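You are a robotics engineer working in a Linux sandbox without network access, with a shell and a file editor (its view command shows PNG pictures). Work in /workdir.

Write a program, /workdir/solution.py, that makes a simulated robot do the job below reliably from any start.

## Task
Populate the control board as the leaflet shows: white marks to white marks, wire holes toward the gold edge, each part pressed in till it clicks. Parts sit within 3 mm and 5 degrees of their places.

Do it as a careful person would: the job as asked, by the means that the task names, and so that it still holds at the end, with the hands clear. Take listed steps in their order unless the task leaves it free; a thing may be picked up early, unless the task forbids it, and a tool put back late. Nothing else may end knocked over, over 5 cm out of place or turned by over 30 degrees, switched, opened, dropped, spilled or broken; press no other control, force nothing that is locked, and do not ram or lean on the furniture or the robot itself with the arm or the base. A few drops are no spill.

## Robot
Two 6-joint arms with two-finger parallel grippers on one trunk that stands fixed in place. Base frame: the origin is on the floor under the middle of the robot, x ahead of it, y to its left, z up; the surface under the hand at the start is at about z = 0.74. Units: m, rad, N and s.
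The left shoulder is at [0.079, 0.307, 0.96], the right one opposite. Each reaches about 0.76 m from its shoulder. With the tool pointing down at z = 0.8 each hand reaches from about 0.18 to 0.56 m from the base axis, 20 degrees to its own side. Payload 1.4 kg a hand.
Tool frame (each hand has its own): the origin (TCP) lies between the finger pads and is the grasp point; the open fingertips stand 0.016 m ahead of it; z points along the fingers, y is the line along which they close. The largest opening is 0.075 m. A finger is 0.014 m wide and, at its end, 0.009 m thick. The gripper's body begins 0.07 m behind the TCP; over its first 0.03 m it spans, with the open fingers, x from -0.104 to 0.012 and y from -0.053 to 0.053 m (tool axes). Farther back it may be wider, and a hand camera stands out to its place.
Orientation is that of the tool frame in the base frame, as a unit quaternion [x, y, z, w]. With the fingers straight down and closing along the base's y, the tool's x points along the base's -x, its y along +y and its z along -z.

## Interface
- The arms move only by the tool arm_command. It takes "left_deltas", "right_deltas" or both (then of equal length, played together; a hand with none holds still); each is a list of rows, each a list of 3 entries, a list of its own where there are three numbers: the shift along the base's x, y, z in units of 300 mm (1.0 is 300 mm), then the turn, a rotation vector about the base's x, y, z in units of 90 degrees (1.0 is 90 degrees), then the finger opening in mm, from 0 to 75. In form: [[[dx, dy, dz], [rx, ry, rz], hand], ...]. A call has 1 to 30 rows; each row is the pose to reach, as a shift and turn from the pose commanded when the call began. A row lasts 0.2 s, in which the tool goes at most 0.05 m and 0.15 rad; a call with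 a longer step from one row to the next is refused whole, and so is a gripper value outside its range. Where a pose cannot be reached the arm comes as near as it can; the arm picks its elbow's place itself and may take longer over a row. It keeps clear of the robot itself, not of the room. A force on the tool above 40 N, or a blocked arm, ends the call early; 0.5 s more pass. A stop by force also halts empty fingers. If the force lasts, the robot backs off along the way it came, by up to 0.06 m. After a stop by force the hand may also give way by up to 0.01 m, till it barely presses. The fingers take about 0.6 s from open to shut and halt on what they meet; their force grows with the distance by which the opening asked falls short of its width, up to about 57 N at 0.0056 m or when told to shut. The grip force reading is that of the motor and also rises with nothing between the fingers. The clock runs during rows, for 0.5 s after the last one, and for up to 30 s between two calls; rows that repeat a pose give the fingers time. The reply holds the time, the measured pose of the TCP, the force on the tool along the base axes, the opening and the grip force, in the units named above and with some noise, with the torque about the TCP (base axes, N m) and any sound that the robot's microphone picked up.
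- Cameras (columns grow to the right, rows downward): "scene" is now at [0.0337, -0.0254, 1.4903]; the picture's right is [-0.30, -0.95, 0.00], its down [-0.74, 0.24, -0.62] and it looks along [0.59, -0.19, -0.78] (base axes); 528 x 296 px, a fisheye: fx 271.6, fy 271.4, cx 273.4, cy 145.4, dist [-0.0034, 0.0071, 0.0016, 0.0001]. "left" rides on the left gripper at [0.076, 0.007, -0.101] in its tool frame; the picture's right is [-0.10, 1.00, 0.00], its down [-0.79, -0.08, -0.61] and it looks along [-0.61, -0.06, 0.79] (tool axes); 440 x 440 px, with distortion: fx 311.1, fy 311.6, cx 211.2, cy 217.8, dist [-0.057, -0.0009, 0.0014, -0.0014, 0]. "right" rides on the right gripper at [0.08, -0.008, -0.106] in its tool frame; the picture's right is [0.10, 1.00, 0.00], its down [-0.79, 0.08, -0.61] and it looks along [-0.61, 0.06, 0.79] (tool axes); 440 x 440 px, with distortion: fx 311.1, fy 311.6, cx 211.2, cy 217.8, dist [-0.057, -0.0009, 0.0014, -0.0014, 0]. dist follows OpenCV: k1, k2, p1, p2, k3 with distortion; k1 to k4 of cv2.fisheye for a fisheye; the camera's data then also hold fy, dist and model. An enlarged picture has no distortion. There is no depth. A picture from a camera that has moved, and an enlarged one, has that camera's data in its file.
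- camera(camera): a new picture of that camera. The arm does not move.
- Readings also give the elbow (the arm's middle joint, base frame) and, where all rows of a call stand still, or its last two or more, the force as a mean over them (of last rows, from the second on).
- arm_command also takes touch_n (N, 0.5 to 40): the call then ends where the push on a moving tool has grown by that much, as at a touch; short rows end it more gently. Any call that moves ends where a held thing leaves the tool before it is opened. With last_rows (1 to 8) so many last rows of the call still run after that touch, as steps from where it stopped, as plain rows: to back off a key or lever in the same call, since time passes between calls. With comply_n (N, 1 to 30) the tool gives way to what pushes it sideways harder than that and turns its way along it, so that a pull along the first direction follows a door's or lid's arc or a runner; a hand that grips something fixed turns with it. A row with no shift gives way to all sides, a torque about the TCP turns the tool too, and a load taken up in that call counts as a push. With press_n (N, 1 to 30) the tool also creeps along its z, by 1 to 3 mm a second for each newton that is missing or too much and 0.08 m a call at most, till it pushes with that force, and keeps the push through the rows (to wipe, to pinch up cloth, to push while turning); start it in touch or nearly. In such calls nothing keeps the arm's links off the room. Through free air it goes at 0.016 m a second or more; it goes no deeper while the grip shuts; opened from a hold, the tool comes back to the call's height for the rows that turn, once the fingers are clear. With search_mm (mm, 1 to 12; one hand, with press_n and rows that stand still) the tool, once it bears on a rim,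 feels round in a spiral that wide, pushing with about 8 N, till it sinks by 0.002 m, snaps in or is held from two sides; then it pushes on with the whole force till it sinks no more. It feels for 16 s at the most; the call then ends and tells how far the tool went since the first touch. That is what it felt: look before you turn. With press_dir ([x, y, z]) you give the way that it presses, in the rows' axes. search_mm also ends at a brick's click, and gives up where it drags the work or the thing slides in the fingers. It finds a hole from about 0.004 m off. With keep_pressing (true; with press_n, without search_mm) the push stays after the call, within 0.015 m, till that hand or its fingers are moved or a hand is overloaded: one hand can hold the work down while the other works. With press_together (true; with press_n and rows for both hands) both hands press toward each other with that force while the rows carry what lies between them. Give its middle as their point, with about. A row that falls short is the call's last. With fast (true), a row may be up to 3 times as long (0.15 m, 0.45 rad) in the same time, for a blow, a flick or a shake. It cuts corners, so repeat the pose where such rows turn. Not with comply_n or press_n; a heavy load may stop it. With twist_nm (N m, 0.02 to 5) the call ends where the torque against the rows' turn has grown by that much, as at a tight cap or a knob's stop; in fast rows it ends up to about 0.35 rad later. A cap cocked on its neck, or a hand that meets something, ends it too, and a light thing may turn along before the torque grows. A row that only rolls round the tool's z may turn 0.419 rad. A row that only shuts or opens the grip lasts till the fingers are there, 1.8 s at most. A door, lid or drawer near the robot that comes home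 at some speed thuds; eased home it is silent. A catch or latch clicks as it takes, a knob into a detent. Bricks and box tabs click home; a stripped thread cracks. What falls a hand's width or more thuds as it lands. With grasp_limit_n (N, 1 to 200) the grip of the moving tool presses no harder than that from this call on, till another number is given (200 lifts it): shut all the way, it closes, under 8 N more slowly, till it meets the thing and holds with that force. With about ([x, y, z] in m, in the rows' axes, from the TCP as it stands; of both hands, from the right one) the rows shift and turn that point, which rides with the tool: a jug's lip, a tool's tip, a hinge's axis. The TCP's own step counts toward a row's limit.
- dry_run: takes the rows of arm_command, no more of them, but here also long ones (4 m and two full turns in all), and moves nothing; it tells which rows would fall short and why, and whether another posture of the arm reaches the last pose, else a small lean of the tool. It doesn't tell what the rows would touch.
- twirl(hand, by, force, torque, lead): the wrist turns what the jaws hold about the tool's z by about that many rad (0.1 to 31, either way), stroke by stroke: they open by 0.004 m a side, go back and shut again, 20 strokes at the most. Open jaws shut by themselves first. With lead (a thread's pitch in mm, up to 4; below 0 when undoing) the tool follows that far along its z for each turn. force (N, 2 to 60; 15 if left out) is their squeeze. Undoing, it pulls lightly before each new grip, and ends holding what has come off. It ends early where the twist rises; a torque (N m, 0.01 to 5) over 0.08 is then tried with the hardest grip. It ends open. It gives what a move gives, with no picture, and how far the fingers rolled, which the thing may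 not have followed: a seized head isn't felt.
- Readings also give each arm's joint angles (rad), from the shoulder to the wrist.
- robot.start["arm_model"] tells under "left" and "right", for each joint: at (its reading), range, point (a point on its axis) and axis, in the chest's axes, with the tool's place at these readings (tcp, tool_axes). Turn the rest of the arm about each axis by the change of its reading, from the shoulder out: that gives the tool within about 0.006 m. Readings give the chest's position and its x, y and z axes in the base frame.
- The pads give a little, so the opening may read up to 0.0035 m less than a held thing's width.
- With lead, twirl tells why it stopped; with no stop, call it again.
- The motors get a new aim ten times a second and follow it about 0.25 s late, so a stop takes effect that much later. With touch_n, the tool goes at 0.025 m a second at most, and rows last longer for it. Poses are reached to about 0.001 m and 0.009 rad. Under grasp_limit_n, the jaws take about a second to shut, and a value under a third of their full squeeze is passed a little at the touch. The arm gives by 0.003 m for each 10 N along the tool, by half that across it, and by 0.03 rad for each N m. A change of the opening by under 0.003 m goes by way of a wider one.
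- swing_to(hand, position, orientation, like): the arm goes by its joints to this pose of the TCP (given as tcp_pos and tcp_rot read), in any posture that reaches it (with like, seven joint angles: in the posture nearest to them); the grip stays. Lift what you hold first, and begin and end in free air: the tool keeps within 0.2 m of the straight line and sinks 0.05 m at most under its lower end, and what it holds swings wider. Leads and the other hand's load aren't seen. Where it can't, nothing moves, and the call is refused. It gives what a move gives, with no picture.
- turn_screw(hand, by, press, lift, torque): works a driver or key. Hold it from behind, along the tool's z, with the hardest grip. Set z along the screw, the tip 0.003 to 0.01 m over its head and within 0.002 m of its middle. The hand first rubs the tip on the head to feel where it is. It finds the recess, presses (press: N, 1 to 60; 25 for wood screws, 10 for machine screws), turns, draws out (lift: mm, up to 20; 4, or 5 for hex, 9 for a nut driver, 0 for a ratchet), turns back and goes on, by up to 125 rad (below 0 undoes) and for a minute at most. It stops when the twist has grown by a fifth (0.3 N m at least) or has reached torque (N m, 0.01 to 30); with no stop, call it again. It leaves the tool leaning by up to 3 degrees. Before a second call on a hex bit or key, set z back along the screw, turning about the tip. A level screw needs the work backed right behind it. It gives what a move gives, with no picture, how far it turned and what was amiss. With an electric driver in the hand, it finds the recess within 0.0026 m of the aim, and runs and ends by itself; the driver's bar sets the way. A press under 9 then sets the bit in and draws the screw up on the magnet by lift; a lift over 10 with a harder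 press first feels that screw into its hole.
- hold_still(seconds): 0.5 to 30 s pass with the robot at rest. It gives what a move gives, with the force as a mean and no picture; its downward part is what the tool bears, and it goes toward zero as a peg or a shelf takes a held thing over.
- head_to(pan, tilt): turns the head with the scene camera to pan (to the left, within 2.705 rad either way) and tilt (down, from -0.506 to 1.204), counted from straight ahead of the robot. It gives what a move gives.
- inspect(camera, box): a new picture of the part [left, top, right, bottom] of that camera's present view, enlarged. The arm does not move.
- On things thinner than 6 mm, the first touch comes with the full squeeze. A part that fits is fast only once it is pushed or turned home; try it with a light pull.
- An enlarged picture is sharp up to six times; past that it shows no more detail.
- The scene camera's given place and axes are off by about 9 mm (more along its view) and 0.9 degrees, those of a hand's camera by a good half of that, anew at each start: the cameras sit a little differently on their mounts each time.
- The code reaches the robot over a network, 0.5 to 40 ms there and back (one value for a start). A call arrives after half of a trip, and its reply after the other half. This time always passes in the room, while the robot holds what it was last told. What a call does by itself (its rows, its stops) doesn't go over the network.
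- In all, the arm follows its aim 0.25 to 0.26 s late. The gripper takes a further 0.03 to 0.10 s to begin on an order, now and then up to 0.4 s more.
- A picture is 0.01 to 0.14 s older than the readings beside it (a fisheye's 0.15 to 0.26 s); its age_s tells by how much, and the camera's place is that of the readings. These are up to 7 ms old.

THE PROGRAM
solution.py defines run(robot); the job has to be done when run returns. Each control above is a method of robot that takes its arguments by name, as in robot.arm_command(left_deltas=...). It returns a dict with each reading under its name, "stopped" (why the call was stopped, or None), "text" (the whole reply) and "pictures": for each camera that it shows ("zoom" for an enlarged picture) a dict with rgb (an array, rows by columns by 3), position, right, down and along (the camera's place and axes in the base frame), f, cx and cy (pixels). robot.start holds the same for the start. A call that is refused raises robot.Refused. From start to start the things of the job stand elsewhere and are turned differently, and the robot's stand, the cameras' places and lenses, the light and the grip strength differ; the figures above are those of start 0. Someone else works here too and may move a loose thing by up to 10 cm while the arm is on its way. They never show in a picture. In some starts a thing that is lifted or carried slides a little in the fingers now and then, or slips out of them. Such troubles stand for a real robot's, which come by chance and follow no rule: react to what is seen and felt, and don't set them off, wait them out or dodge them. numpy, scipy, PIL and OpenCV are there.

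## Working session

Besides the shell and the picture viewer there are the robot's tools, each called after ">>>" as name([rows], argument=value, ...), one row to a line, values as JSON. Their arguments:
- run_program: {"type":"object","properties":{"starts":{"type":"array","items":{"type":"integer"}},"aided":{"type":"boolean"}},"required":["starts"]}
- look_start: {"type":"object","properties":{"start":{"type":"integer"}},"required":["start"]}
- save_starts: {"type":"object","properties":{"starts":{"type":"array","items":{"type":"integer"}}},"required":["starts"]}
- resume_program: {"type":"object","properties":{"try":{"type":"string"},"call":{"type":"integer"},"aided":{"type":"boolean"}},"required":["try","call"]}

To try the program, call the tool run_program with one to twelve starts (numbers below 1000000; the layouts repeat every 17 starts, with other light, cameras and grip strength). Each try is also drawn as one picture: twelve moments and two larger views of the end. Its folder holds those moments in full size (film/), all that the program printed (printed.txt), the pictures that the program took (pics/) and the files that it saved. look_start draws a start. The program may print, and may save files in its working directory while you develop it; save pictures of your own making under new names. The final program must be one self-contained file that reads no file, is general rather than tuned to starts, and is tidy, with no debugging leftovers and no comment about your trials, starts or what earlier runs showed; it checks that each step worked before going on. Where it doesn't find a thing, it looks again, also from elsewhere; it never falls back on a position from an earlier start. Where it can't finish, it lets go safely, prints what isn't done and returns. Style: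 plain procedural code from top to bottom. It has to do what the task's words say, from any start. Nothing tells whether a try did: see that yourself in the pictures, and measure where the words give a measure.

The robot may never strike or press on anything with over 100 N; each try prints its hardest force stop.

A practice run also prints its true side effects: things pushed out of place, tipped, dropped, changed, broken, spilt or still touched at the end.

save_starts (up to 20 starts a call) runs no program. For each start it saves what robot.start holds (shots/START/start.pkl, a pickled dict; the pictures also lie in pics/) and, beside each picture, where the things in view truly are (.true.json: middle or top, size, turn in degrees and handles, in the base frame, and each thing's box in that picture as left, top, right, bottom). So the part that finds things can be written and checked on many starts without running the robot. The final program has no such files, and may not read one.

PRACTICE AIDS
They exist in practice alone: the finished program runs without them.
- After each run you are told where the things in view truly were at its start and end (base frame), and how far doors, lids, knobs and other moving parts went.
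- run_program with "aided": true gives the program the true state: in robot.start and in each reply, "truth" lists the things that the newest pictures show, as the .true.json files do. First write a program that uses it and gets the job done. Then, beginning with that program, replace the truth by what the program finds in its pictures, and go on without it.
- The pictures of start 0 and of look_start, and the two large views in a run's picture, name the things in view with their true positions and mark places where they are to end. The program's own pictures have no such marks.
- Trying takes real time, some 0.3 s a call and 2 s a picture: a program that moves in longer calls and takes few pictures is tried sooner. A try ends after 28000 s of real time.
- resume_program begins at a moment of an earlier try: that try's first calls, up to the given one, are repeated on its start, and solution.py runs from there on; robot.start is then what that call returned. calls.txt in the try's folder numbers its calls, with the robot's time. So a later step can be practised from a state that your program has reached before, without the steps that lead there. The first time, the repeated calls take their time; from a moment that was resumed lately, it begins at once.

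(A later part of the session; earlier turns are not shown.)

```bash
cd /workdir && cat src/40_room.py src/50_plan.py
```

```text
# ---------------------------------------------------------------- room for the gripper

MAP_CORNER, MAP_CELLS = np.array([-0.5, -0.85]), (1000, 1700)


def along(corners, step):
    corners = np.array(corners, float)
    return np.vstack([np.linspace(a, b, int(np.ceil(norm(b - a) / step)), endpoint=False)
                      for a, b in zip(corners, corners[1:])] + [corners[-1:]])


def gripper_points():
    """Points on the gripper: x, y, z with the fingers shut, the finger they ride on, and which swollen map they use."""
    tips = [(x, y * s, z, s, 0) for x, z in along([(6.5, -12), (6.5, 15.5), (-7.5, 15.5), (-36, 1)], 4.7)
            for y in (1.5, 6.5, 11.5) for s in (1, -1)]
    roots = [(x, y * s, z, s, 1) for edge in ([(-40, -3), (-95, -48)], [(3, -20), (3, -70)]) for x, z in along(edge, 12)
             for y in (5, 8.5 - z / 6, 12 - z / 3) for s in (1, -1)]
    body = [(x, y, -70, 0, 3) for x in np.linspace(-97, 5, 6) for y in (-46, -23, 0, 23, 46)]
    camera = [(x, y, z, 0, 3) for x, z in ((25, -112), (45, -112), (70, -106), (90, -103), (99, -115), (90, -133)) for y in (-10, 10)]
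    wrist = [(x, y, z, 0, 3) for z in (-120, -160, -200) for x, y in ((-80, 0), (-8, 0), (-44, 36), (-44, -36))]
    return np.array(tips + roots + body + camera + wrist) * [0.001, 0.001, 0.001, 1, 1]


GRIPPER = gripper_points()
SLACK = 0.035 * np.maximum(norm(GRIPPER[:, :3:2] - [0, 0.0155]) - 0.008, 0)


def map_heights(but=None):
    """Map the height of all that is known, but for one thing, swollen sideways by 2, 5, 8, ... mm."""
    heights = np.full(MAP_CELLS, -0.2, np.float32)
    heights[round((-0.152 - MAP_CORNER[0]) * 1000):] = TABLE
    things = S["fixed"] + S["loose"] + [{"name": name, "T": T} for name, T in [*SOCKETS.values(), ("trunk", S["base"])]]
    hulls = [apply(thing["T"], hull) for thing in things if thing is not but for hull in SHAPES[thing["name"]]["hulls"]]
    for hull in sorted(hulls, key=lambda hull: hull[:, 2].max()):
        cells = cv2.convexHull(np.int32((hull[:, 1::-1] - MAP_CORNER[::-1]) * 16000))
        cv2.fillConvexPoly(heights, cells, hull[:, 2].max(), shift=4)
    maps = [cv2.dilate(heights, np.ones((3, 3)))]
    for _ in range(5):
        maps.append(cv2.dilate(maps[-1], cv2.getStructuringElement(cv2.MORPH_ELLIPSE, (7, 7))))
    S["heights"] = np.array(maps)


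def height_under(points, swell):
    cells = np.int32((points[..., :2] - MAP_CORNER) * 1000 + 0.5)
    return S["heights"].take((swell * MAP_CELLS[0] + cells[..., 0]) * MAP_CELLS[1] + cells[..., 1], mode="clip")


def clearance(T, width, swell=0, slack=1):
    """How far the gripper at the poses T (n, 4, 4), with its fingers this far apart, stays over the bench."""
    local = np.c_[GRIPPER[:, :3], np.ones(len(GRIPPER)), GRIPPER[:, 3] / 2].astype(np.float32)
    frames = np.concatenate([T[:, :3], T[:, :3, 1:2] * np.reshape(width, (-1, 1, 1))], 2).astype(np.float32)
    points = local @ frames.transpose(0, 2, 1)
    return (points[..., 2] - slack * SLACK - height_under(points, GRIPPER[:, 4].astype(int) + swell)).min(1)


# ---------------------------------------------------------------- moving the arms

STIFFNESS = np.array([80, 80, 80, 10, 10, 10])  # N m per rad


def play(q):
    """How far (rad) each motor's aim must be ahead of its joint to overcome the friction."""
    return np.array([2.7, 7.3 + 9 * np.sin(q[1]), 6.5, 3.7, 1.9, 3.6]) / 1000


def rows_to(hand, aims):
    """The rows that send the motors' aim through these joint angles; a turn may grow past half a circle."""
    start, spin, rows = forward(hand, S[hand]["aim"])[0], np.zeros(3), []
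    for aim in aims:
        d = gap(start, forward(hand, aim)[0])
        spin = min(d[:3], d[:3] * (1 - 2 * np.pi / (norm(d[:3]) + 1e-9)), key=lambda other: norm(other - spin))
        rows.append([(d[3:] / 0.3).tolist(), (spin / (np.pi / 2)).tolist(), S[hand]["opening"]])
    return {hand + "_deltas": rows}


def command(hand, aims, **options):
    """Send the aim on its way; in a compliant call the robot adds no trim of its own. Tells whether it got through."""
    arm, rows = S[hand], []
    if not np.isfinite(aims).all():
        return False
    aims = np.clip(aims, LOW + 0.005, HIGH - 0.005)
    for a, b in zip([arm["aim"], *aims], aims):
        step = gap(forward(hand, a)[0], forward(hand, b)[0])
        rows += list(np.linspace(a, b, 2 + int(max(norm(step[:3]) / 0.135, norm(step[3:]) / 0.044)))[1:])
    for first in range(0, len(rows), 25):
        reply = call("arm_command", **rows_to(hand, rows[first:first + 25]), comply_n=30, **options)
        if reply["stopped"] or "out of reach" in reply["text"]:
            arm["aim"] = joints(hand)
            return False
        arm["aim"] = rows[first:first + 25][-1]
    return True


def follow(hand, path, pace=0.032, free=True):
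    """Lead the joints through these angles, ahead of them by their play; tells whether they got through.

    Unless the way is known to be free, the aim is remembered where it is, however far the arm stays behind it.
    """
    if not np.isfinite(path).all():
        return False
    arm, q = S[hand], along([joints(hand), *path], 0.02)
    poses = [forward(hand, angles)[0] for angles in q]
    steps = np.array([np.zeros(6)] + [gap(A, B) for A, B in zip(poses, poses[1:])])
    time = np.cumsum(np.maximum(norm(steps[:, :3]) / 0.105, norm(steps[:, 3:]) / pace)) + 1e-9
    rows = np.arange(1, time[-1] + 3.2)
    paces = np.cumsum(np.minimum(1, 0.4 * np.minimum(rows, rows[::-1] - 0.6)))
    way = np.clip((arm["aim"] - q[0]) / play(q[0]), -1, 1)
    aims, last, lead = [], q[0], arm["aim"] - q[0]
    for row, t in enumerate(paces / paces[-1] * time[-1]):
        angles = np.array([np.interp(t, time, column) for column in q.T])
        moved = abs(angles - last) > 0.0011
        way, last = np.where(moved, np.sign(angles - last), way), np.where(moved, angles, last)
        lead = lead + (way * play(angles) - lead) * (0.7 if row + 1 < len(paces) else 1)
        aims.append(angles + lead)
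    if not command(hand, aims):
        return False
    if free:
        now = joints(hand)
        arm["aim"] = now + np.where(abs(now - q[0]) > 0.003, lead, np.clip(arm["aim"] - now, -play(now), play(now)))
    return True


def lifted(hand, q, level):
    """The joint angles with the tool raised to at least this level: straight up if it can, or else by the shoulder."""
    T = tool_at(hand, q)
    rise = max(0, level - T[2, 3])
    if room(hand, raised(T, rise)) > 0.02:
        return joints_for(hand, raised(T, rise))
    return q - np.eye(6)[1] * rise / max(0.2, norm((T[:3, 3] - apply(S[hand]["base"], [0.06, 0.3 * SIDE[hand], 0]))[:2]))


def path_clearance(hand, q):
    poses = np.array([tool_at(hand, angles) for angles in along(q, 0.05)])
    least = clearance(poses, S[hand]["opening"] / 1000, 2).min()
    if S[hand]["held"]:
        corners = apply(inv(S[hand]["held"]["grasp"]), SHAPES[S[hand]["held"]["name"]]["corners"][::3])
        points = corners @ poses[:, :3, :3].transpose(0, 2, 1) + poses[:, None, :3, 3]
        least = min(least, (points[..., 2] - height_under(points, 3)).min())
    return least


def travel(hand, T, margin=0.012):
    """Go to T by the lowest clear way: up, across and down."""
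    for _ in range(3):
        ends, paths = [joints(hand), joints_for(hand, T)], []
        lowest = min(tool(hand)[2, 3], T[2, 3])
        for level in lowest + np.arange(0, 0.2, 0.015):
            for between in ([], [np.array([ends[0][0] / 2 + ends[1][0] / 2, 0.4, 1.8, 1.2, 1.57, ends[0][5] / 2 + ends[1][5] / 2])]):
                path = [lifted(hand, q, level) for q in [ends[0], *between, ends[1]]]
                paths.append((path_clearance(hand, path), path))
                if paths[-1][0] > margin:
                    break
            if paths[-1][0] > margin:
                break
        if follow(hand, [*max(paths, key=lambda path: path[0])[1], ends[1]]):
            return True
        if S[hand]["held"] and not holds(hand):
            break
    return False


def glide(hand, T, pace=0.015, free=True):
    """Go straight from where the tool is measured to T."""
    start = tool(hand)
    return follow(hand, [joints_for(hand, nudge(start, share * gap(start, T))) for share in (0.25, 0.5, 0.75, 1)], pace, free)


def settle(hand, T, across=0.0007, upright=0.0015, tries=8):
    """Go to T, and try again while the tool is measured too far off it."""
    for ease in 1 + 0.08 * np.arange(tries):
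        glide(hand, T)
        miss = gap(tool(hand), T) / ease
        if norm(miss[3:5]) < across and abs(miss[5]) < upright and norm(miss[:3]) < 0.02:
            return


def rise(hand, height):
    level = tool(hand)[2, 3] + height
    for _ in range(3):
        if tool(hand)[2, 3] < level - 0.006:
            glide(hand, tool_at(hand, lifted(hand, joints(hand), level)), 0.01)


def strain(hand, point, force):
    """How far (rad) the motors' aim must be ahead of the joints for the tool to push at this point with this force."""
    _, axes, points = forward(hand, joints(hand))
    return np.cross(axes, apply(inv(S[hand]["base"]), point) - points) @ force / STIFFNESS


def set_fingers(hand, millimetres, **options):
    S[hand]["opening"] = float(np.clip(millimetres, 0, 75))
    return command(hand, [S[hand]["aim"]], **options)


def holds(hand):
    """Whether the fingers still stand as far apart as the part is wide."""
    held = S[hand]["held"]
    return bool(held) and -0.0045 < S["now"][hand + "_finger_gap"] - held["width"] < 0.0025


def push(hand, T, way, point, force):
    """Aim at T so that the tool, which goes this way, gets there while it exerts this force at the point."""
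    lead = np.clip((joints_for(hand, pose(0.005 * way) @ T) - joints_for(hand, T)) / 0.002, -1, 1) * play(joints(hand))
    aim = joints_for(hand, T) + lead + strain(hand, point, force)
    return command(hand, [*np.linspace(S[hand]["aim"], aim, 4)[1:], aim])


def ease(hand):
    command(hand, np.linspace(S[hand]["aim"], joints(hand), 4)[1:])


def park(hand):
    """Take the arm aside, out of the other's way and out of the scene camera's view of the table."""
    side = SIDE[hand]
    q = backward(hand, pose([0.14, side * 0.56, 1.0]) @ turn(Z, side * 75) @ DOWN)
    if norm(joints(hand) - q) > 0.15:
        if "heights" in S:
            travel(hand, tool_at(hand, q))
        else:
            follow(hand, [q])


# ---------------------------------------------------------------- grasps
# A grasp is the tool's pose in the part's frame.

# The boxes on which the fingers may lie (mm): the axes along which they may close, the box's size, the height of its
# middle, its turn about x (degrees) and what it costs to use it.
GRIPS = {"long chip": [((0, 1), (16, 52, 6), 7.3, 0, 0)], "short chip": [((0, 1), (16, 36.8, 6), 7.3, 0, 0)],
         "capacitor": [((0,), (18, 18, 16), 23, 0, 0), ((0,), (18, 18, 16), 26, 0, 0), ((0,), (18, 18, 16), 34, 0, 0.1)],
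         "relay": [((0, 1), (21, 28, 24), 17.5, 0, 0)],
         "fuse": [((0, 1), (5.5, 19, 5), 17.5, 0, 0), ((1,), (5.5, 20, 19), 10, 90, 1),
                  ((1,), (5.5, 26, 8), 10, 50, 3), ((1,), (5.5, 26, 8), 10, -50, 3)],
         "grey plug": [((0, 1), (15, 22.3, 15), 14.5, 0, 0)], "green plug": [((0, 1), (15, 32.5, 15), 14.5, 0, 0)],
         "spacer": [((0,), (12, 12, 13), 15.3, 0, 0)], "display": [((0, 1), (28, 62, 6.5), 7.35, 0, 0)]}
PAD = np.array([(x, 0, z) for x in np.linspace(-7.5, 6.5, 15) for z in np.linspace(0.5, 15.5, 16)])
REGRASP = 3
FUSE_TOP = 0.0195 * Z  # a fuse that is held by its ends turns about this point


@functools.cache
def grasps_of(name):
    """All grasps of a part, with their widths and how much worse each is than a deep one."""
    found = []
    for axes, size, height, twist, flaw in GRIPS.get(name) or GRIPS[kind(name)]:
        for axis, quarter in itertools.product(axes, range(4)):
            closing = np.eye(3)[axis]
            down = rot(closing * quarter * np.pi / 2) @ -Z
            extent = abs(down @ size)
            for sign, tilt, share in itertools.product((1, -1), range(-55, 56, 5), (1, 0.75, 0.6)):
                depth, z = share * min(extent - 0.6, 16), rot(closing * np.radians(tilt)) @ down
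                if name in ROUND and quarter % 2 and depth < extent / 2 + 2:
                    continue
                R = np.c_[np.cross(sign * closing, z), sign * closing, z]
                pad = PAD @ R.T
                sunk = pad @ down - (pad @ down).max() + depth
                shift = down * (sunk[sunk > 0].mean() - extent / 2) - pad[sunk > 0].mean(0)
                found.append((at(0, 0, height) @ turn(X, twist) @ pose(shift / 1000, R), size[axis] / 1000,
                              flaw + (1.5 + 3 * (extent < 7 and kind(name) == "fuse")) * (1 - share) + 0.4 * (size[axis] > 35)))
    return [np.array(column) for column in zip(*found)]


def alike(name, T, grasped):
    """The poses (..., k, 4, 4) that look the same as T, as far as that makes a difference to a grasp or a placing."""
    step = 15 if name in ROUND else 360 if grasped else SYMMETRY.get(kind(name), 360)
    return np.asarray(T)[..., None, :, :] @ np.array([turn(Z, degrees) for degrees in range(0, 360, step)])


def tightness(T, widths):
    """0 where the gripper has room to spare, 1 where it has little, 4 where it barely fits, and else infinite."""
    costs, tight = np.zeros(len(T)), np.arange(len(T))
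    for cost, less, swell, slack in ((1, 0, 1, 1), (4, 0, 0, 1), (np.inf, 0.0035, 0, 0)):
        tight = tight[clearance(T[tight], widths[tight] - less, swell, slack) < 0.0002]
        costs[tight] = cost
    return costs


def pose_costs(hand, poses, grasps, widths, exact=False):
    """What it costs (n, m) to hold a part at each of the poses with each of the grasps; infinite where it can't be.

    With exact the part is to be seated: the display can't be held by its ends then, as the spacers' pegs stand there.
    """
    up = poses[:, 2, :3]
    costs = np.full((len(poses), len(grasps)), np.inf)
    i, j = np.nonzero((abs(up @ grasps[:, :3, 1].T) < 0.2) & (up @ grasps[:, :3, 2].T < -0.5) & ~(exact & (widths > 0.05)))
    T = poses[i] @ grasps[j]
    free = np.minimum(room(hand, T), room(hand, raised(T, 0.03)) + 0.02)
    i, j, T, free = (values[free > 0.04] for values in (i, j, T, free))
    for first in range(0, len(T), 4000):
        k = slice(first, first + 4000)
        costs[i[k], j[k]] = (0.8 * tightness(T[k], widths[j[k]]) + (1.5 + 2 * exact) * (1 + T[k, 2, 2]) + 20 * T[k, 2, 1] ** 2
                             + (2 + exact) * np.maximum(0, 1 - free[k] / 0.3) ** 2)
    return costs


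def blade_angle(grasps):
    """How far (degrees) a held part's underside points from along the fingers toward the camera's side."""
    return np.degrees(np.arctan2(-grasps[..., 2, 0], -grasps[..., 2, 2]))


def wipe(hand, start, end, hinge=np.array([-0.004, 0, 0.0135])):
    """The tool's poses that swing a fuse's blades from one angle to another on a wall of an empty socket, or None.

    The fuse turns about the hinge, a point of the tool.
    """
    way, reach = np.sign(start - end), FUSE_TOP[2]
    for tilt in sorted(range(-10, 51, 5), key=lambda tilt: abs(tilt - 0.45 * start - 0.55 * end)):
        slant = np.radians(np.linspace(start, end, 7) - tilt)
        height = reach * np.cos(np.maximum(way * slant, 0)) + 0.0025
        ahead = way * 0.0085 + np.where(way * slant > 0, reach * np.sin(slant), (height - 0.008) * np.tan(slant))
        for wall in ("J4", "J6") if abs(start - tilt) < 43 else ():
            path = np.array([SOCKETS[wall][1] @ pose([x, 0, z]) @ turn(Y, -tilt) @ DOWN @ pose(-hinge) for x, z in zip(ahead, height)])
            if min(room(hand, path).min(), room(hand, raised(path, 0.03)).min()) > 0.1 and clearance(path, 0.019, 0, 0).min() > -0.001:
                return path
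    return None


def after_pivot(hand, goal):
    """The cost of seating a fuse after a pivot, and the best angle of its blades."""
    grasps, widths, flaws = grasps_of("fuse")
    costs = pose_costs(hand, alike("fuse", goal, False), grasps, widths, True).min(0) + flaws
    costs += np.where((abs(blade_angle(grasps) - 25) < 16) & (widths == 0.019), abs(blade_angle(grasps) - 20) / 50, np.inf)
    return costs.min(), blade_angle(grasps[costs.argmin()])


def seating_costs(hand, name, goal, grasps, widths):
    """What it costs to seat a part from each grasp; a fuse that is held by its ends may be pivoted first."""
    costs = pose_costs(hand, alike(name, goal, False), grasps, widths, True).min(0)
    if kind(name) == "fuse":
        (cost, end), angles = after_pivot(hand, goal), blade_angle(grasps)
        can = (widths == 0.019) & (angles > end) & (angles < 81) & (grasps[:, 2, 3] + 0.0125 * grasps[:, 2, 2] > 0.012)
        costs = np.where(can & (wipe(hand, 80, end) is not None), np.minimum(costs, cost + 0.7 + abs(angles - 73) / 50), costs)
    return costs


def free_spots(radius):
    """Points of the table with this much room round them, the handiest first."""
    spots = np.array([(x, y, TABLE) for x in np.arange(-0.1, 0.24, 0.02) for y in np.arange(-0.44, 0.45, 0.02)])
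    ring = np.array([(r * np.cos(a), r * np.sin(a), 0) for r in np.linspace(0, 1, 4) for a in np.arange(16) * np.pi / 8])
    spots = spots[(abs(height_under(spots[:, None] + radius * ring, 4) - TABLE) < 0.001).all(1)]
    crowd = (height_under(spots[:, None] + 0.07 * ring, 5) > TABLE + 0.001).mean(1)
    chosen = []
    for spot in spots[np.argsort(crowd + abs(spots - S["base"][:3, 3] - 0.42 * X) @ [2, 1.5, 0])]:
        if len(chosen) < 20 and all(norm(spot - other) > 0.07 for other in chosen):
            chosen.append(spot)
    return chosen


def layovers(name, up):
    """Poses in which a part can rest on free table to be gripped anew; up is its present upward axis."""
    faces = RESTS[kind(name)]
    if name == "capacitor":
        faces = (3,)
    elif resting(name, faces[0])[2, :3] @ up > 0.7 or kind(name) == "fuse" and abs(up[0]) > 0.7:
        faces = faces[:1]
    return np.array([pose(spot) @ turn(Z, yaw) @ resting(name, face) for spot in free_spots(SHAPES[name]["radius"]) for face in faces
                     for yaw in range(0, 360, 360 if name in ROUND and face in (0, 5) else 30)])


def leaning(name, T):
    """The poses (..., k, 4, 4) in which a part may be let go to come to rest at T: a capacitor may lean on an end."""
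    leans = [np.eye(4)] + [at(0, -9, end) @ turn(X, degrees * (1 if end else -1)) @ at(0, 9, -end)
                           for end in (0, 46) for degrees in (15, 30, 42) if name == "capacitor"]
    return np.asarray(T)[..., None, :, :] @ np.array(leans)


def holding_costs(hand, name, poses, grasps, widths):
    poses = alike(name, poses, True)
    return pose_costs(hand, poses.reshape(-1, 4, 4), grasps, widths).reshape(*poses.shape[:2], -1).min(1)


def ways_on(name, goal, up):
    """Layovers, the cost of finishing from each, and for each hand the cost of finishing from each grasp."""
    grasps, widths, flaws = grasps_of(name)
    stops = layovers(name, up)
    holding = np.array([holding_costs(hand, name, stops, grasps, widths) for hand in SIDE])
    onward = np.array([seating_costs(hand, name, goal, grasps, widths) for hand in SIDE])
    for _ in range(3):
        rest = REGRASP + (holding + (onward + flaws)[:, None]).min((0, 2))
        onward = np.minimum(onward, (holding + rest[:, None]).min(1))
    return stops, rest, onward


def toppling_costs(name, grasps):
    """What it costs to lay a capacitor down from a grasp that doesn't let it lie level; other parts can't be."""
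    slant = np.minimum(abs(blade_angle(grasps) + 38), abs(blade_angle(grasps) - 142))
    return np.where((slant < 41) & (name == "capacitor"), REGRASP + 0.5 + slant / 30, np.inf)


def reachable(hand, T):
    """Ask the robot whether the arm would get to T without meeting its own body."""
    q = joints_for(hand, T)
    path = [*np.linspace(joints(hand), lifted(hand, q, 0.2), 12)[1:], lifted(hand, q, T[2, 3] + 0.04), q]
    return f"{len(path)} (" not in call("dry_run", **rows_to(hand, path))["text"]


def grasp_choices(thing, goal):
    """The ways to take a loose part on toward its goal, the best first: cost, hand, the tool's pose and the width."""
    name = thing["name"]
    map_heights(but=thing)
    grasps, widths, flaws = grasps_of(name)
    poses = alike(name, thing["T"], True)
    picking = np.array([pose_costs(hand, poses, grasps, widths) + flaws for hand in SIDE])
    onward = np.array([seating_costs(hand, name, goal, grasps, widths) for hand in SIDE])
    costs = picking + np.minimum(onward, toppling_costs(name, grasps))[:, None]
    if costs.min() > REGRASP + 1 + 3 * (name == "capacitor"):
        costs = np.minimum(costs, picking + ways_on(name, goal, thing["T"][2, :3])[2][:, None])
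    order = np.unravel_index(np.argsort(costs, axis=None)[:40], costs.shape)
    return [(costs[h, k, g], list(SIDE)[h], poses[k] @ grasps[g], widths[g]) for h, k, g in zip(*order) if costs[h, k, g] < np.inf]


def top_of(name, T):
    corners = apply(T, SHAPES[name]["corners"])
    top = corners[corners[:, 2] > corners[:, 2].max() - 0.0012]
    return np.r_[(top.min(0) + top.max(0))[:2] / 2, top[:, 2].max()]


def fingertip_pose(hand, point, shift):
    """The cost and the tool's pose for setting the shut fingertips on a point, from where they can move by the shift."""
    tips = np.array([turn(Y, tilt) @ DOWN @ at(0.55 * np.clip(tilt, -10, 10), 0, -15.5) for tilt in range(-30, 21, 10)])
    poses = np.array([pose(point + share * shift) @ turn(Z, yaw) for yaw in range(0, 360, 15) for share in np.linspace(0, 1, 5)])
    costs = pose_costs(hand, poses, tips, np.zeros(len(tips)), True).reshape(-1, 5, len(tips)).max(1)
    yaw, tip = np.unravel_index(costs.argmin(), costs.shape)
    return costs.min(), poses[5 * yaw] @ tips[tip]


def drag_choice(thing, goal, limit):
    """The hand, its pose and the shift by which to slide a part so that it costs less than limit to go on; or None."""
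    name, middle = thing["name"], middle_of(thing)
    map_heights(but=thing)
    grasps, widths, flaws = grasps_of(name)
    points = middle + (apply(thing["T"], SHAPES[name]["faces"][:, 0]) - middle) * [0.85, 0.85, 1]
    shifts = np.array([[apply(turn(Z, yaw), r * X) for r in np.arange(1, 25) * 0.003] for yaw in range(0, 360, 20)])
    moved = points + shifts[:, :, None]
    sunk = (height_under(moved, 0) > moved[..., 2] + 0.0015).mean(2)
    free = np.cumprod((sunk <= np.minimum.accumulate(sunk, 1)) & (middle[0] + shifts[..., 0] > min(-0.13, middle[0])), 1)
    shifts = shifts[:, 3::4][(free * (sunk == 0))[:, 3::4] > 0]
    if not len(shifts):
        return None
    poses = np.array([pose(shift) @ thing["T"] for shift in shifts])
    onward = np.minimum(ways_on(name, goal, thing["T"][2, :3])[2], toppling_costs(name, grasps)) + flaws
    costs = np.min([holding_costs(hand, name, poses, grasps, widths) + rest for hand, rest in zip(SIDE, onward)], (0, 2))
    costs += 10 * norm(shifts)
    for i in np.argsort(costs)[:min(12, (costs < limit).sum())]:
        for cost, T, hand in sorted(((*fingertip_pose(hand, top_of(name, thing["T"]), shifts[i]), hand) for hand in SIDE),
                                    key=lambda choice: choice[0]):
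            if cost < np.inf and reachable(hand, T):
                dbg("drag", hand, after=costs[i], cost=cost, shift=shifts[i] * 1e3)
                return hand, T, shifts[i]
    return None
```

```bash
cd /workdir && cat src/60_pick.py src/80_run.py
```

```text
# ---------------------------------------------------------------- taking a part

NEARBY = np.diag([0.008, 0.008, 0.1, 0.003, 0.003, 0.0008]) ** 2


def look_over():
    """One sharp picture of the whole bench from the head, with both arms out of the way."""
    for hand in SIDE:
        park(hand)
    return stitched([zoom("scene", [x, y, TABLE], 0.19) for x in (-0.03, 0.21) for y in (-0.42, -0.14, 0.14, 0.42)])


def view_from_hand(point, radius):
    """A picture of a ball round the point, taken by the hand that can best look straight down on it; or None."""
    choices = [(norm(ray) - 2 * ray[2] / norm(ray) - 0.1 * SIDE[hand] * point[1], hand, T)
               for hand in SIDE for T, ray in zip(*viewpoints(hand, point))]
    if not choices:
        return None
    _, hand, T = min(choices, key=lambda choice: choice[0])
    park(OTHER[hand])
    set_fingers(hand, 75)
    if not travel(hand, T, 0.05):
        return None
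    if (abs(point[:2]) < [0.11, 0.15]).all():
        sight_near(hand, point)
    return dict(zoom(hand, point, radius), table=S[hand]["table"])


def missing():
    names = [step[0] for step in S["steps"]]
    for thing in S["loose"]:
        names.remove(thing["name"])
    return names


def look_elsewhere(near):
    """Search the bench with the hands' cameras for the parts that the head's doesn't show, beginning near a point."""
    stations = [np.array([x, y, TABLE]) for x in (-0.07, 0.07, 0.21) for y in np.arange(-3, 4) * 0.14]
    for point in sorted(stations, key=lambda point: norm(point - near)):
        view = view_from_hand(point, 0.11) if missing() else None
        if view:
            S["loose"] += [thing for thing in survey(view, missing()) if thing["score"] > 0.6]
            dbg("elsewhere", at=point * 1e3, missing=missing())
            map_heights()


def look_again(near):
    """Find all parts that aren't seated yet anew; near is where the last one was."""
    view, S["loose"] = look_over(), []
    map_heights()
    S["loose"] = survey(view, missing())
    dbg("survey", [(t["name"], round(float(t["score"]), 2)) for t in S["loose"] if t["score"] < 0.8 or t["fallen"]], missing())
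    map_heights()
    for thing in [thing for thing in S["loose"] if thing["fallen"]]:
        name, view = thing["name"], view_from_hand(middle_of(thing), SHAPES[thing["name"]]["radius"] + 0.03)
        score, T = 0, None
        if view:
            map_heights(but=thing)
            view["screens"] = screens(view["fingers"] + S["fixed"])
            score, T = locate_fallen(view, name, middle_of(thing))
            dbg("closer", name, score=score, at=apply(T, SHAPES[name]["middle"]) * 1e3, up=T[2, :3], draw=(view, name, T))
            fallen_truth(name, T)
        S["loose"] = [other for other in S["loose"] if other is not thing] + [dict(thing, T=T)] * int(score > 0.5)
        map_heights()
    look_elsewhere(near)


def seen_from_hand(hand, thing):
    """How the hand's camera finds a loose part moved from where it was noted (a shift and a turn about z), or None."""
    name, point = thing["name"], middle_of(thing)
    view = zoom(hand, point, SHAPES[name]["radius"] + 0.026)
    view["screens"] = screens(view["fingers"] + [other for other in S["loose"] + S["fixed"] if other is not thing])
    view["table"] = S[hand]["table"] = S[hand]["table"] if thing["fallen"] else table_tones(view["rgb"])
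    spun = lambda degrees: pose(point) @ turn(Z, degrees) @ pose(-point)
    score, T = locate(view, name, point, 0.016, [spun(degrees) @ thing["T"] for degrees in (0, -12, 12)], NEARBY)
    if kind(name) in ("chip", "plug"):
        other, U = locate(view, name, point, 0.016, [spun(180) @ thing["T"]], NEARBY)
        score, T = (other, U) if other > score + 0.04 else (score, T)
    yaw = 0 if name in ROUND and abs(T[2, 2]) > 0.9 else np.degrees(gap(thing["T"], T)[2])
    dbg("seen", name, score=score, shift=(apply(T, SHAPES[name]["middle"]) - point) * 1e3, yaw=yaw, draw=(view, name, T))
    return pose(apply(T, SHAPES[name]["middle"]) - point) @ spun(yaw) if score > 0.62 - 0.12 * thing["fallen"] else None


def tip_height(T):
    return apply(T, [[-0.0075, 0, 0.0155], [0.0065, 0, 0.0155]])[:, 2].min()


def held_pose(hand):
    return tool(hand) @ inv(S[hand]["held"]["grasp"])


def spare_room(T, width):
    """How much wider (mm) than a part the fingers can open with the tool at T."""
    return {0: 10, 1: 6}.get(tightness(T[None], np.array([width]))[0], 4)


def let_go(hand):
    width, S[hand]["held"] = S[hand]["held"]["width"], None
    set_fingers(hand, 1000 * width + spare_room(raised(tool(hand), 0.003), width) - 1)


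def approach(hand, thing, T, width):
    """Hover over a loose part and look at it; gives its move from where it was noted, or None if the plan is void."""
    map_heights()
    park(OTHER[hand])
    map_heights(but=thing)
    hover = max(top_of(thing["name"], thing["T"])[2] - tip_height(T) + 0.025, 0.008 - clearance(T[None], width + 0.025, 1)[0])
    set_fingers(hand, 1000 * width + 25)
    if not travel(hand, raised(T, hover)):
        return None
    if (abs(T[:2, 3]) < [0.1, 0.14]).all():
        sight_near(hand, middle_of(thing))
    moved = seen_from_hand(hand, thing)
    if moved is None:
        rise(hand, 0.03)
        look_again(middle_of(thing))
    elif norm(apply(moved, middle_of(thing)) - middle_of(thing)) > 0.009 or norm(rotvec(moved[:3, :3])) > 0.2:
        thing["T"] = raised(moved @ thing["T"], thing["T"][2, 3] - (moved @ thing["T"])[2, 3])
        return None
    return moved


def pick(hand, thing, T, width):
    """Grip a loose part with the tool at T and lift it; tells whether the hand holds it."""
    name, body = thing["name"], SHAPES[thing["name"]]
    levels = apply(thing["T"], body["corners"])[:, 2] - tip_height(T)
    above, height, moved = levels.max(), -levels.min(), approach(hand, thing, T, width)
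    if moved is None:
        return False
    spare = spare_room(T, width)
    spot, T = moved @ thing["T"], moved @ T
    S[hand]["opening"] = min(75, 1000 * width + spare)
    settle(hand, raised(T, above + 0.004), 0.0002 * spare, 0.002, 5)
    on_table = height < 0.0025
    glide(hand, raised(T, -(height + 0.002) * on_table), 0.008)
    dbg("down", miss=gap(T, tool(hand)) * 1e3, height=height * 1e3, spare=spare)
    if tool(hand)[2, 3] - T[2, 3] < 0.004:
        miss = gap(tool(hand), T)
        if on_table:
            spot = raised(spot, -miss[5] + height)
        elif abs(miss[5]) > 0.0012 or norm(miss[3:5]) > 0.002:
            settle(hand, T, 0.002, 0.0012, 2)
            dbg("down again", miss=gap(T, tool(hand)) * 1e3)
        set_fingers(hand, 0, grasp_limit_n=200)
        grasp = inv(spot) @ tool(hand)
        middle = grasp[:3, 3] - grasp[:3, 1] * (grasp[:3, 1] @ (grasp[:3, 3] - body["middle"]))
        S[hand]["held"] = {"name": name, "grasp": pose(middle, (inv(spot) @ T)[:3, :3]), "width": width,
                           "spreads": (0.06, 0.003, 0.0012 if on_table else 0.003)}
        dbg("shut", gap=S["now"][hand + "_finger_gap"] * 1e3, width=width * 1e3)
        if not holds(hand):
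            S[hand]["held"] = None
            set_fingers(hand, 1000 * width + spare)
    rise(hand, above + 0.012)
    return holds(hand)


def drag(hand, thing, T, shift):
    """Slide a loose part by this shift, with the shut fingertips on its top."""
    moved, way = approach(hand, thing, T, 0), shift / norm(shift)
    if moved is None:
        return
    set_fingers(hand, 0, grasp_limit_n=200)
    settle(hand, raised(moved @ T, 0.005), 0.001, 0.002, 4)
    glide(hand, raised(moved @ T, -0.003), 0.004)
    T = tool(hand)
    for step in np.linspace(0 * shift, shift, 2 + int(norm(shift) / 0.008)):
        if not push(hand, pose(step) @ T, way, apply(tool(hand), 0.0155 * Z), 2 * way * step.any() - 6 * Z):
            break
        dbg("   dragged", miss=gap(pose(step) @ T, tool(hand))[3:] * 1e3, felt=np.array(S["now"][hand + "_ft_force"]))
    ease(hand)
    rise(hand, 0.04)
    look_again(middle_of(thing) + shift)


def fit_grasp(view, name, prior, spreads):
    """The held part's pose in the tool's frame that suits the view best, and its score.

    It is thought to lie within spreads (pitch, x, z) of the prior, unless the view tells clearly that it has slid.
    """
    body, is_fuse = SHAPES[name], kind(name) == "fuse"
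    hinge, carry = apply(prior, FUSE_TOP) if is_fuse else 0.01 * Z, np.eye(6)
    carry[3:, :3] = np.cross(np.eye(3), prior[:3, 3] - hinge).T
    doubt = lambda pitch, x, z: carry @ np.diag([0.015, pitch, 0.015, x, 0.0006, z]) ** 2 @ carry.T
    rough, fits, patch = [], [], cut_out(view, apply(prior, body["middle"]), body["radius"] + 0.02)
    patch["screens"] = view["screens"]
    for pitch, (x, z) in itertools.product(range(-30, 31, 10), ((0, 0), (-3, 0), (3, 0), (0, -3), (0, 3))):
        start = at(x, 0, z) @ pose(hinge) @ turn(Y, pitch) @ pose(-hinge) @ prior
        rough.append(fit_shape(view, body, start, doubt(0.07, 0.002, 0.002), (4, 2)))
    starts = [prior] + [fit[0] for fit in sorted(rough, key=lambda fit: -fit[2])[:8]]
    for start, (cover, handicap) in itertools.product(starts, ((doubt(*spreads), 0), (doubt(0.2, 0.004, 0.004), 0.05))):
        T, _, score = fit_shape(view, body, start, cover, (3, 2, 1, 1), prior)
        change, count = gap(prior, T), len(outline(view, body, T)[0])
        score *= count / (count + 15)
        if is_fuse:
            score = 0.6 * score + 0.4 * likeness(patch, body, T, np.zeros((1, 2), int))[0]
        fits.append((score - 0.007 * change @ np.linalg.solve(cover, change) - handicap, T))
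    return max(fits, key=lambda fit: fit[0])


def measure_grasp(hand):
    """Measure in a picture how the part lies in the fingers; gives how well the picture bears it out."""
    held = S[hand]["held"]
    body, prior = SHAPES[held["name"]], inv(held["grasp"])
    view = zoom(hand, apply(tool(hand) @ prior, body["middle"]), body["radius"] + 0.008)
    view["T"], view["table"] = S[hand]["mount"], S[hand]["table"]
    view["screens"] = [(finger, inv(tool(hand)) @ T, margin) for finger, T, margin in screens(view["fingers"])]
    score, T = fit_grasp(view, held["name"], prior, held["spreads"])
    dbg("grasp", score=score, change=np.r_[gap(prior, T)[:3], apply(T, body["middle"]) - apply(prior, body["middle"])] * 1e3, draw=(view, held["name"], T))
    note(prior=prior, fitted=T, part=held["name"])
    held.update(grasp=inv(T), spreads=(0.03, 0.0008, 0.0008))
    return score


def set_down(hand, poses, costs):
    """Let go of the held part at the cheapest of these poses that the arm can get to; gives its index, or None."""
    held = S[hand]["held"]
    costs = costs + pose_costs(hand, raised(poses, 0.002).reshape(-1, 4, 4), held["grasp"][None],
                               np.array([held["width"]])).reshape(poses.shape[:-2])
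    for index in zip(*np.unravel_index(np.argsort(costs, axis=None)[:20], costs.shape)):
        T = poses[index] @ held["grasp"]
        if costs[index] < np.inf and holds(hand) and reachable(hand, T) and travel(hand, raised(T, 0.012)) and holds(hand):
            glide(hand, raised(T, -0.002), 0.006)
            dbg("set down", cost=costs[index], at=T[:3, 3] * 1e3, miss=gap(T, tool(hand)) * 1e3)
            let_go(hand)
            rise(hand, 0.035)
            return index
    return None


def put_down(hand, goal):
    """Set the held part on the table where it can best be gripped anew; tells whether it is known how it lies then."""
    name, hanging = S[hand]["held"]["name"], DOWN @ inv(S[hand]["held"]["grasp"])
    stops, rest, _ = ways_on(name, goal, held_pose(hand)[2, :3])
    poses = alike(name, leaning(name, stops), False)
    index = set_down(hand, poses, np.minimum(rest, 50)[:, None, None] + 2 * abs(poses[..., 2, 2]) * (name == "capacitor"))
    dbg("layover", index)
    if index is not None:
        S["loose"].append({"name": name, "T": stops[index[0]], "fallen": False})
        return True
    hanging = raised(hanging, max(0.0165, -apply(hanging, SHAPES[name]["corners"])[:, 2].min()))
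    spots = free_spots(SHAPES[name]["radius"] + 0.01)
    set_down(hand, np.array([pose(spot) @ turn(Z, yaw) @ hanging for spot in spots for yaw in range(0, 360, 30)]), 0)
    return False


# ---------------------------------------------------------------- the job

def prepare(robot):
    """Find the board and all that is on the bench, and calibrate both arms; tells whether that worked."""
    set_up(robot)
    S["steps"] = list(JOB)
    for hand in SIDE:
        park(hand)
    S["base"] = find_board()
    if S["base"] is None:
        return False
    for hand in SIDE:
        S[hand]["base"] = S["base"]
    view = look_over()
    leaflet = find_leaflet(view)
    S["fixed"] += [{"name": "leaflet", "T": leaflet}] * (leaflet is not None)
    S["fixed"] += survey(view, ["capacitor rack", "fuse rack"])
    S["loose"], S["first colours"] = survey(view, missing()), view["colours"]
    map_heights()
    for hand in SIDE:
        if not learn_arm(hand):
            return False
        S[hand]["table"] = table_tones(call("camera", camera=hand)["pictures"][hand]["rgb"])
        park(hand)
        dbg("learnt", hand, n=len(S[hand]["views"]), fit=S[hand]["fit"] * 1e3, table=S[hand]["table"] * 100)
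    S["base"] = pose(np.mean([apply(S[hand]["base"], CHEST) for hand in SIDE], 0) - CHEST)
    look_elsewhere(np.zeros(3))
    return True


def take(name, goal, failed):
    """Pick up the part of this name that is easiest to bring to the goal; gives the hand that holds it, or None.

    A part that has fallen comes first, and one that lies in too tight a place is slid out of it.
    """
    things = [thing for thing in S["loose"] if thing["name"] == name]
    things = [thing for thing in things if thing["fallen"]] or things
    choices = [(cost + 3.5 * sum(norm(gap(T, other) * [1, 1, 1, 30, 30, 30]) < 0.35 for other in failed), hand, T, width, thing)
               for thing in things for cost, hand, T, width in grasp_choices(thing, goal)]
    choices.sort(key=lambda choice: choice[0])
    cost, hand, T, width, thing = next((choice for choice in choices if reachable(*choice[1:3])), [np.inf] + [None] * 4)
    for tight in things if cost > 9 else []:
        choice = drag_choice(tight, goal, min(cost - 3, 99))
        if choice:
            drag(choice[0], tight, *choice[1:])
            return None
    if thing is None:
        dbg("no choice", len(choices))
        map_heights()
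        look_again(goal[:3, 3])
        return None
    dbg("choice", hand, cost=cost, tilt=np.degrees(np.arctan2(T[2, 0], -T[2, 2])), width=width * 1e3, at=middle_of(thing) * 1e3)
    noted = thing["T"]
    if pick(hand, thing, T, width):
        S["loose"] = [other for other in S["loose"] if other is not thing]
        return hand
    S[hand]["held"] = None
    if thing["T"] is noted and any(other is thing for other in S["loose"]):
        failed.append(T)
        look_again(middle_of(thing))
    return None


def place(name, goal):
    """Bring a part of this name to the goal, setting it down and gripping it anew as often as that takes."""
    failed = []
    for _ in range(12):
        hand = take(name, goal, failed)
        if hand is None and name in missing() and all(thing["name"] != name for thing in S["loose"]):
            break
        if hand is None:
            continue
        if kind(name) == "fuse":
            measure_grasp(hand)
            truth_check(hand, np.eye(4))
        for _ in range(4 if kind(name) == "fuse" and S[hand]["held"]["width"] == 0.019 else 0):
            angle = blade_angle(S[hand]["held"]["grasp"])
            if holds(hand) and -30 < angle < 90 and (angle > 36 or seating_pose(hand, goal) is None):
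                pivot(hand, after_pivot(hand, goal)[1])
        trouble(hand, name, goal)
        if holds(hand) and seating_pose(hand, goal) is not None and seat(hand, seating_pose(hand, goal)):
            return True
        if holds(hand) and put_down(hand, goal):
            continue
        if holds(hand):
            break
        dbg("LOST")
        S[hand]["held"] = None
        rise(hand, 0.04)
        look_again(tool(hand)[:3, 3])
    return False


def run(robot):
    if not prepare(robot):
        print("Not done: the board could not be seen well enough to work on it.")
        return
    for step in JOB:
        name, socket_name, position = step
        goal = SOCKETS[socket_name][1] @ position
        dbg("=====", name)
        if skip(name):
            continue
        if place(name, goal):
            S["fixed"].append({"name": name, "T": goal})
        else:
            print("Not done:", name)
            for hand in SIDE:
                if S[hand]["held"]:
                    return
            for thing in [thing for thing in S["loose"] if thing["name"] == name][:1]:
                S["loose"] = [other for other in S["loose"] if other is not thing]
                S["fixed"].append(thing)
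        S["steps"] = [other for other in S["steps"] if other is not step]
    map_heights()
    for hand in SIDE:
        park(hand)
```

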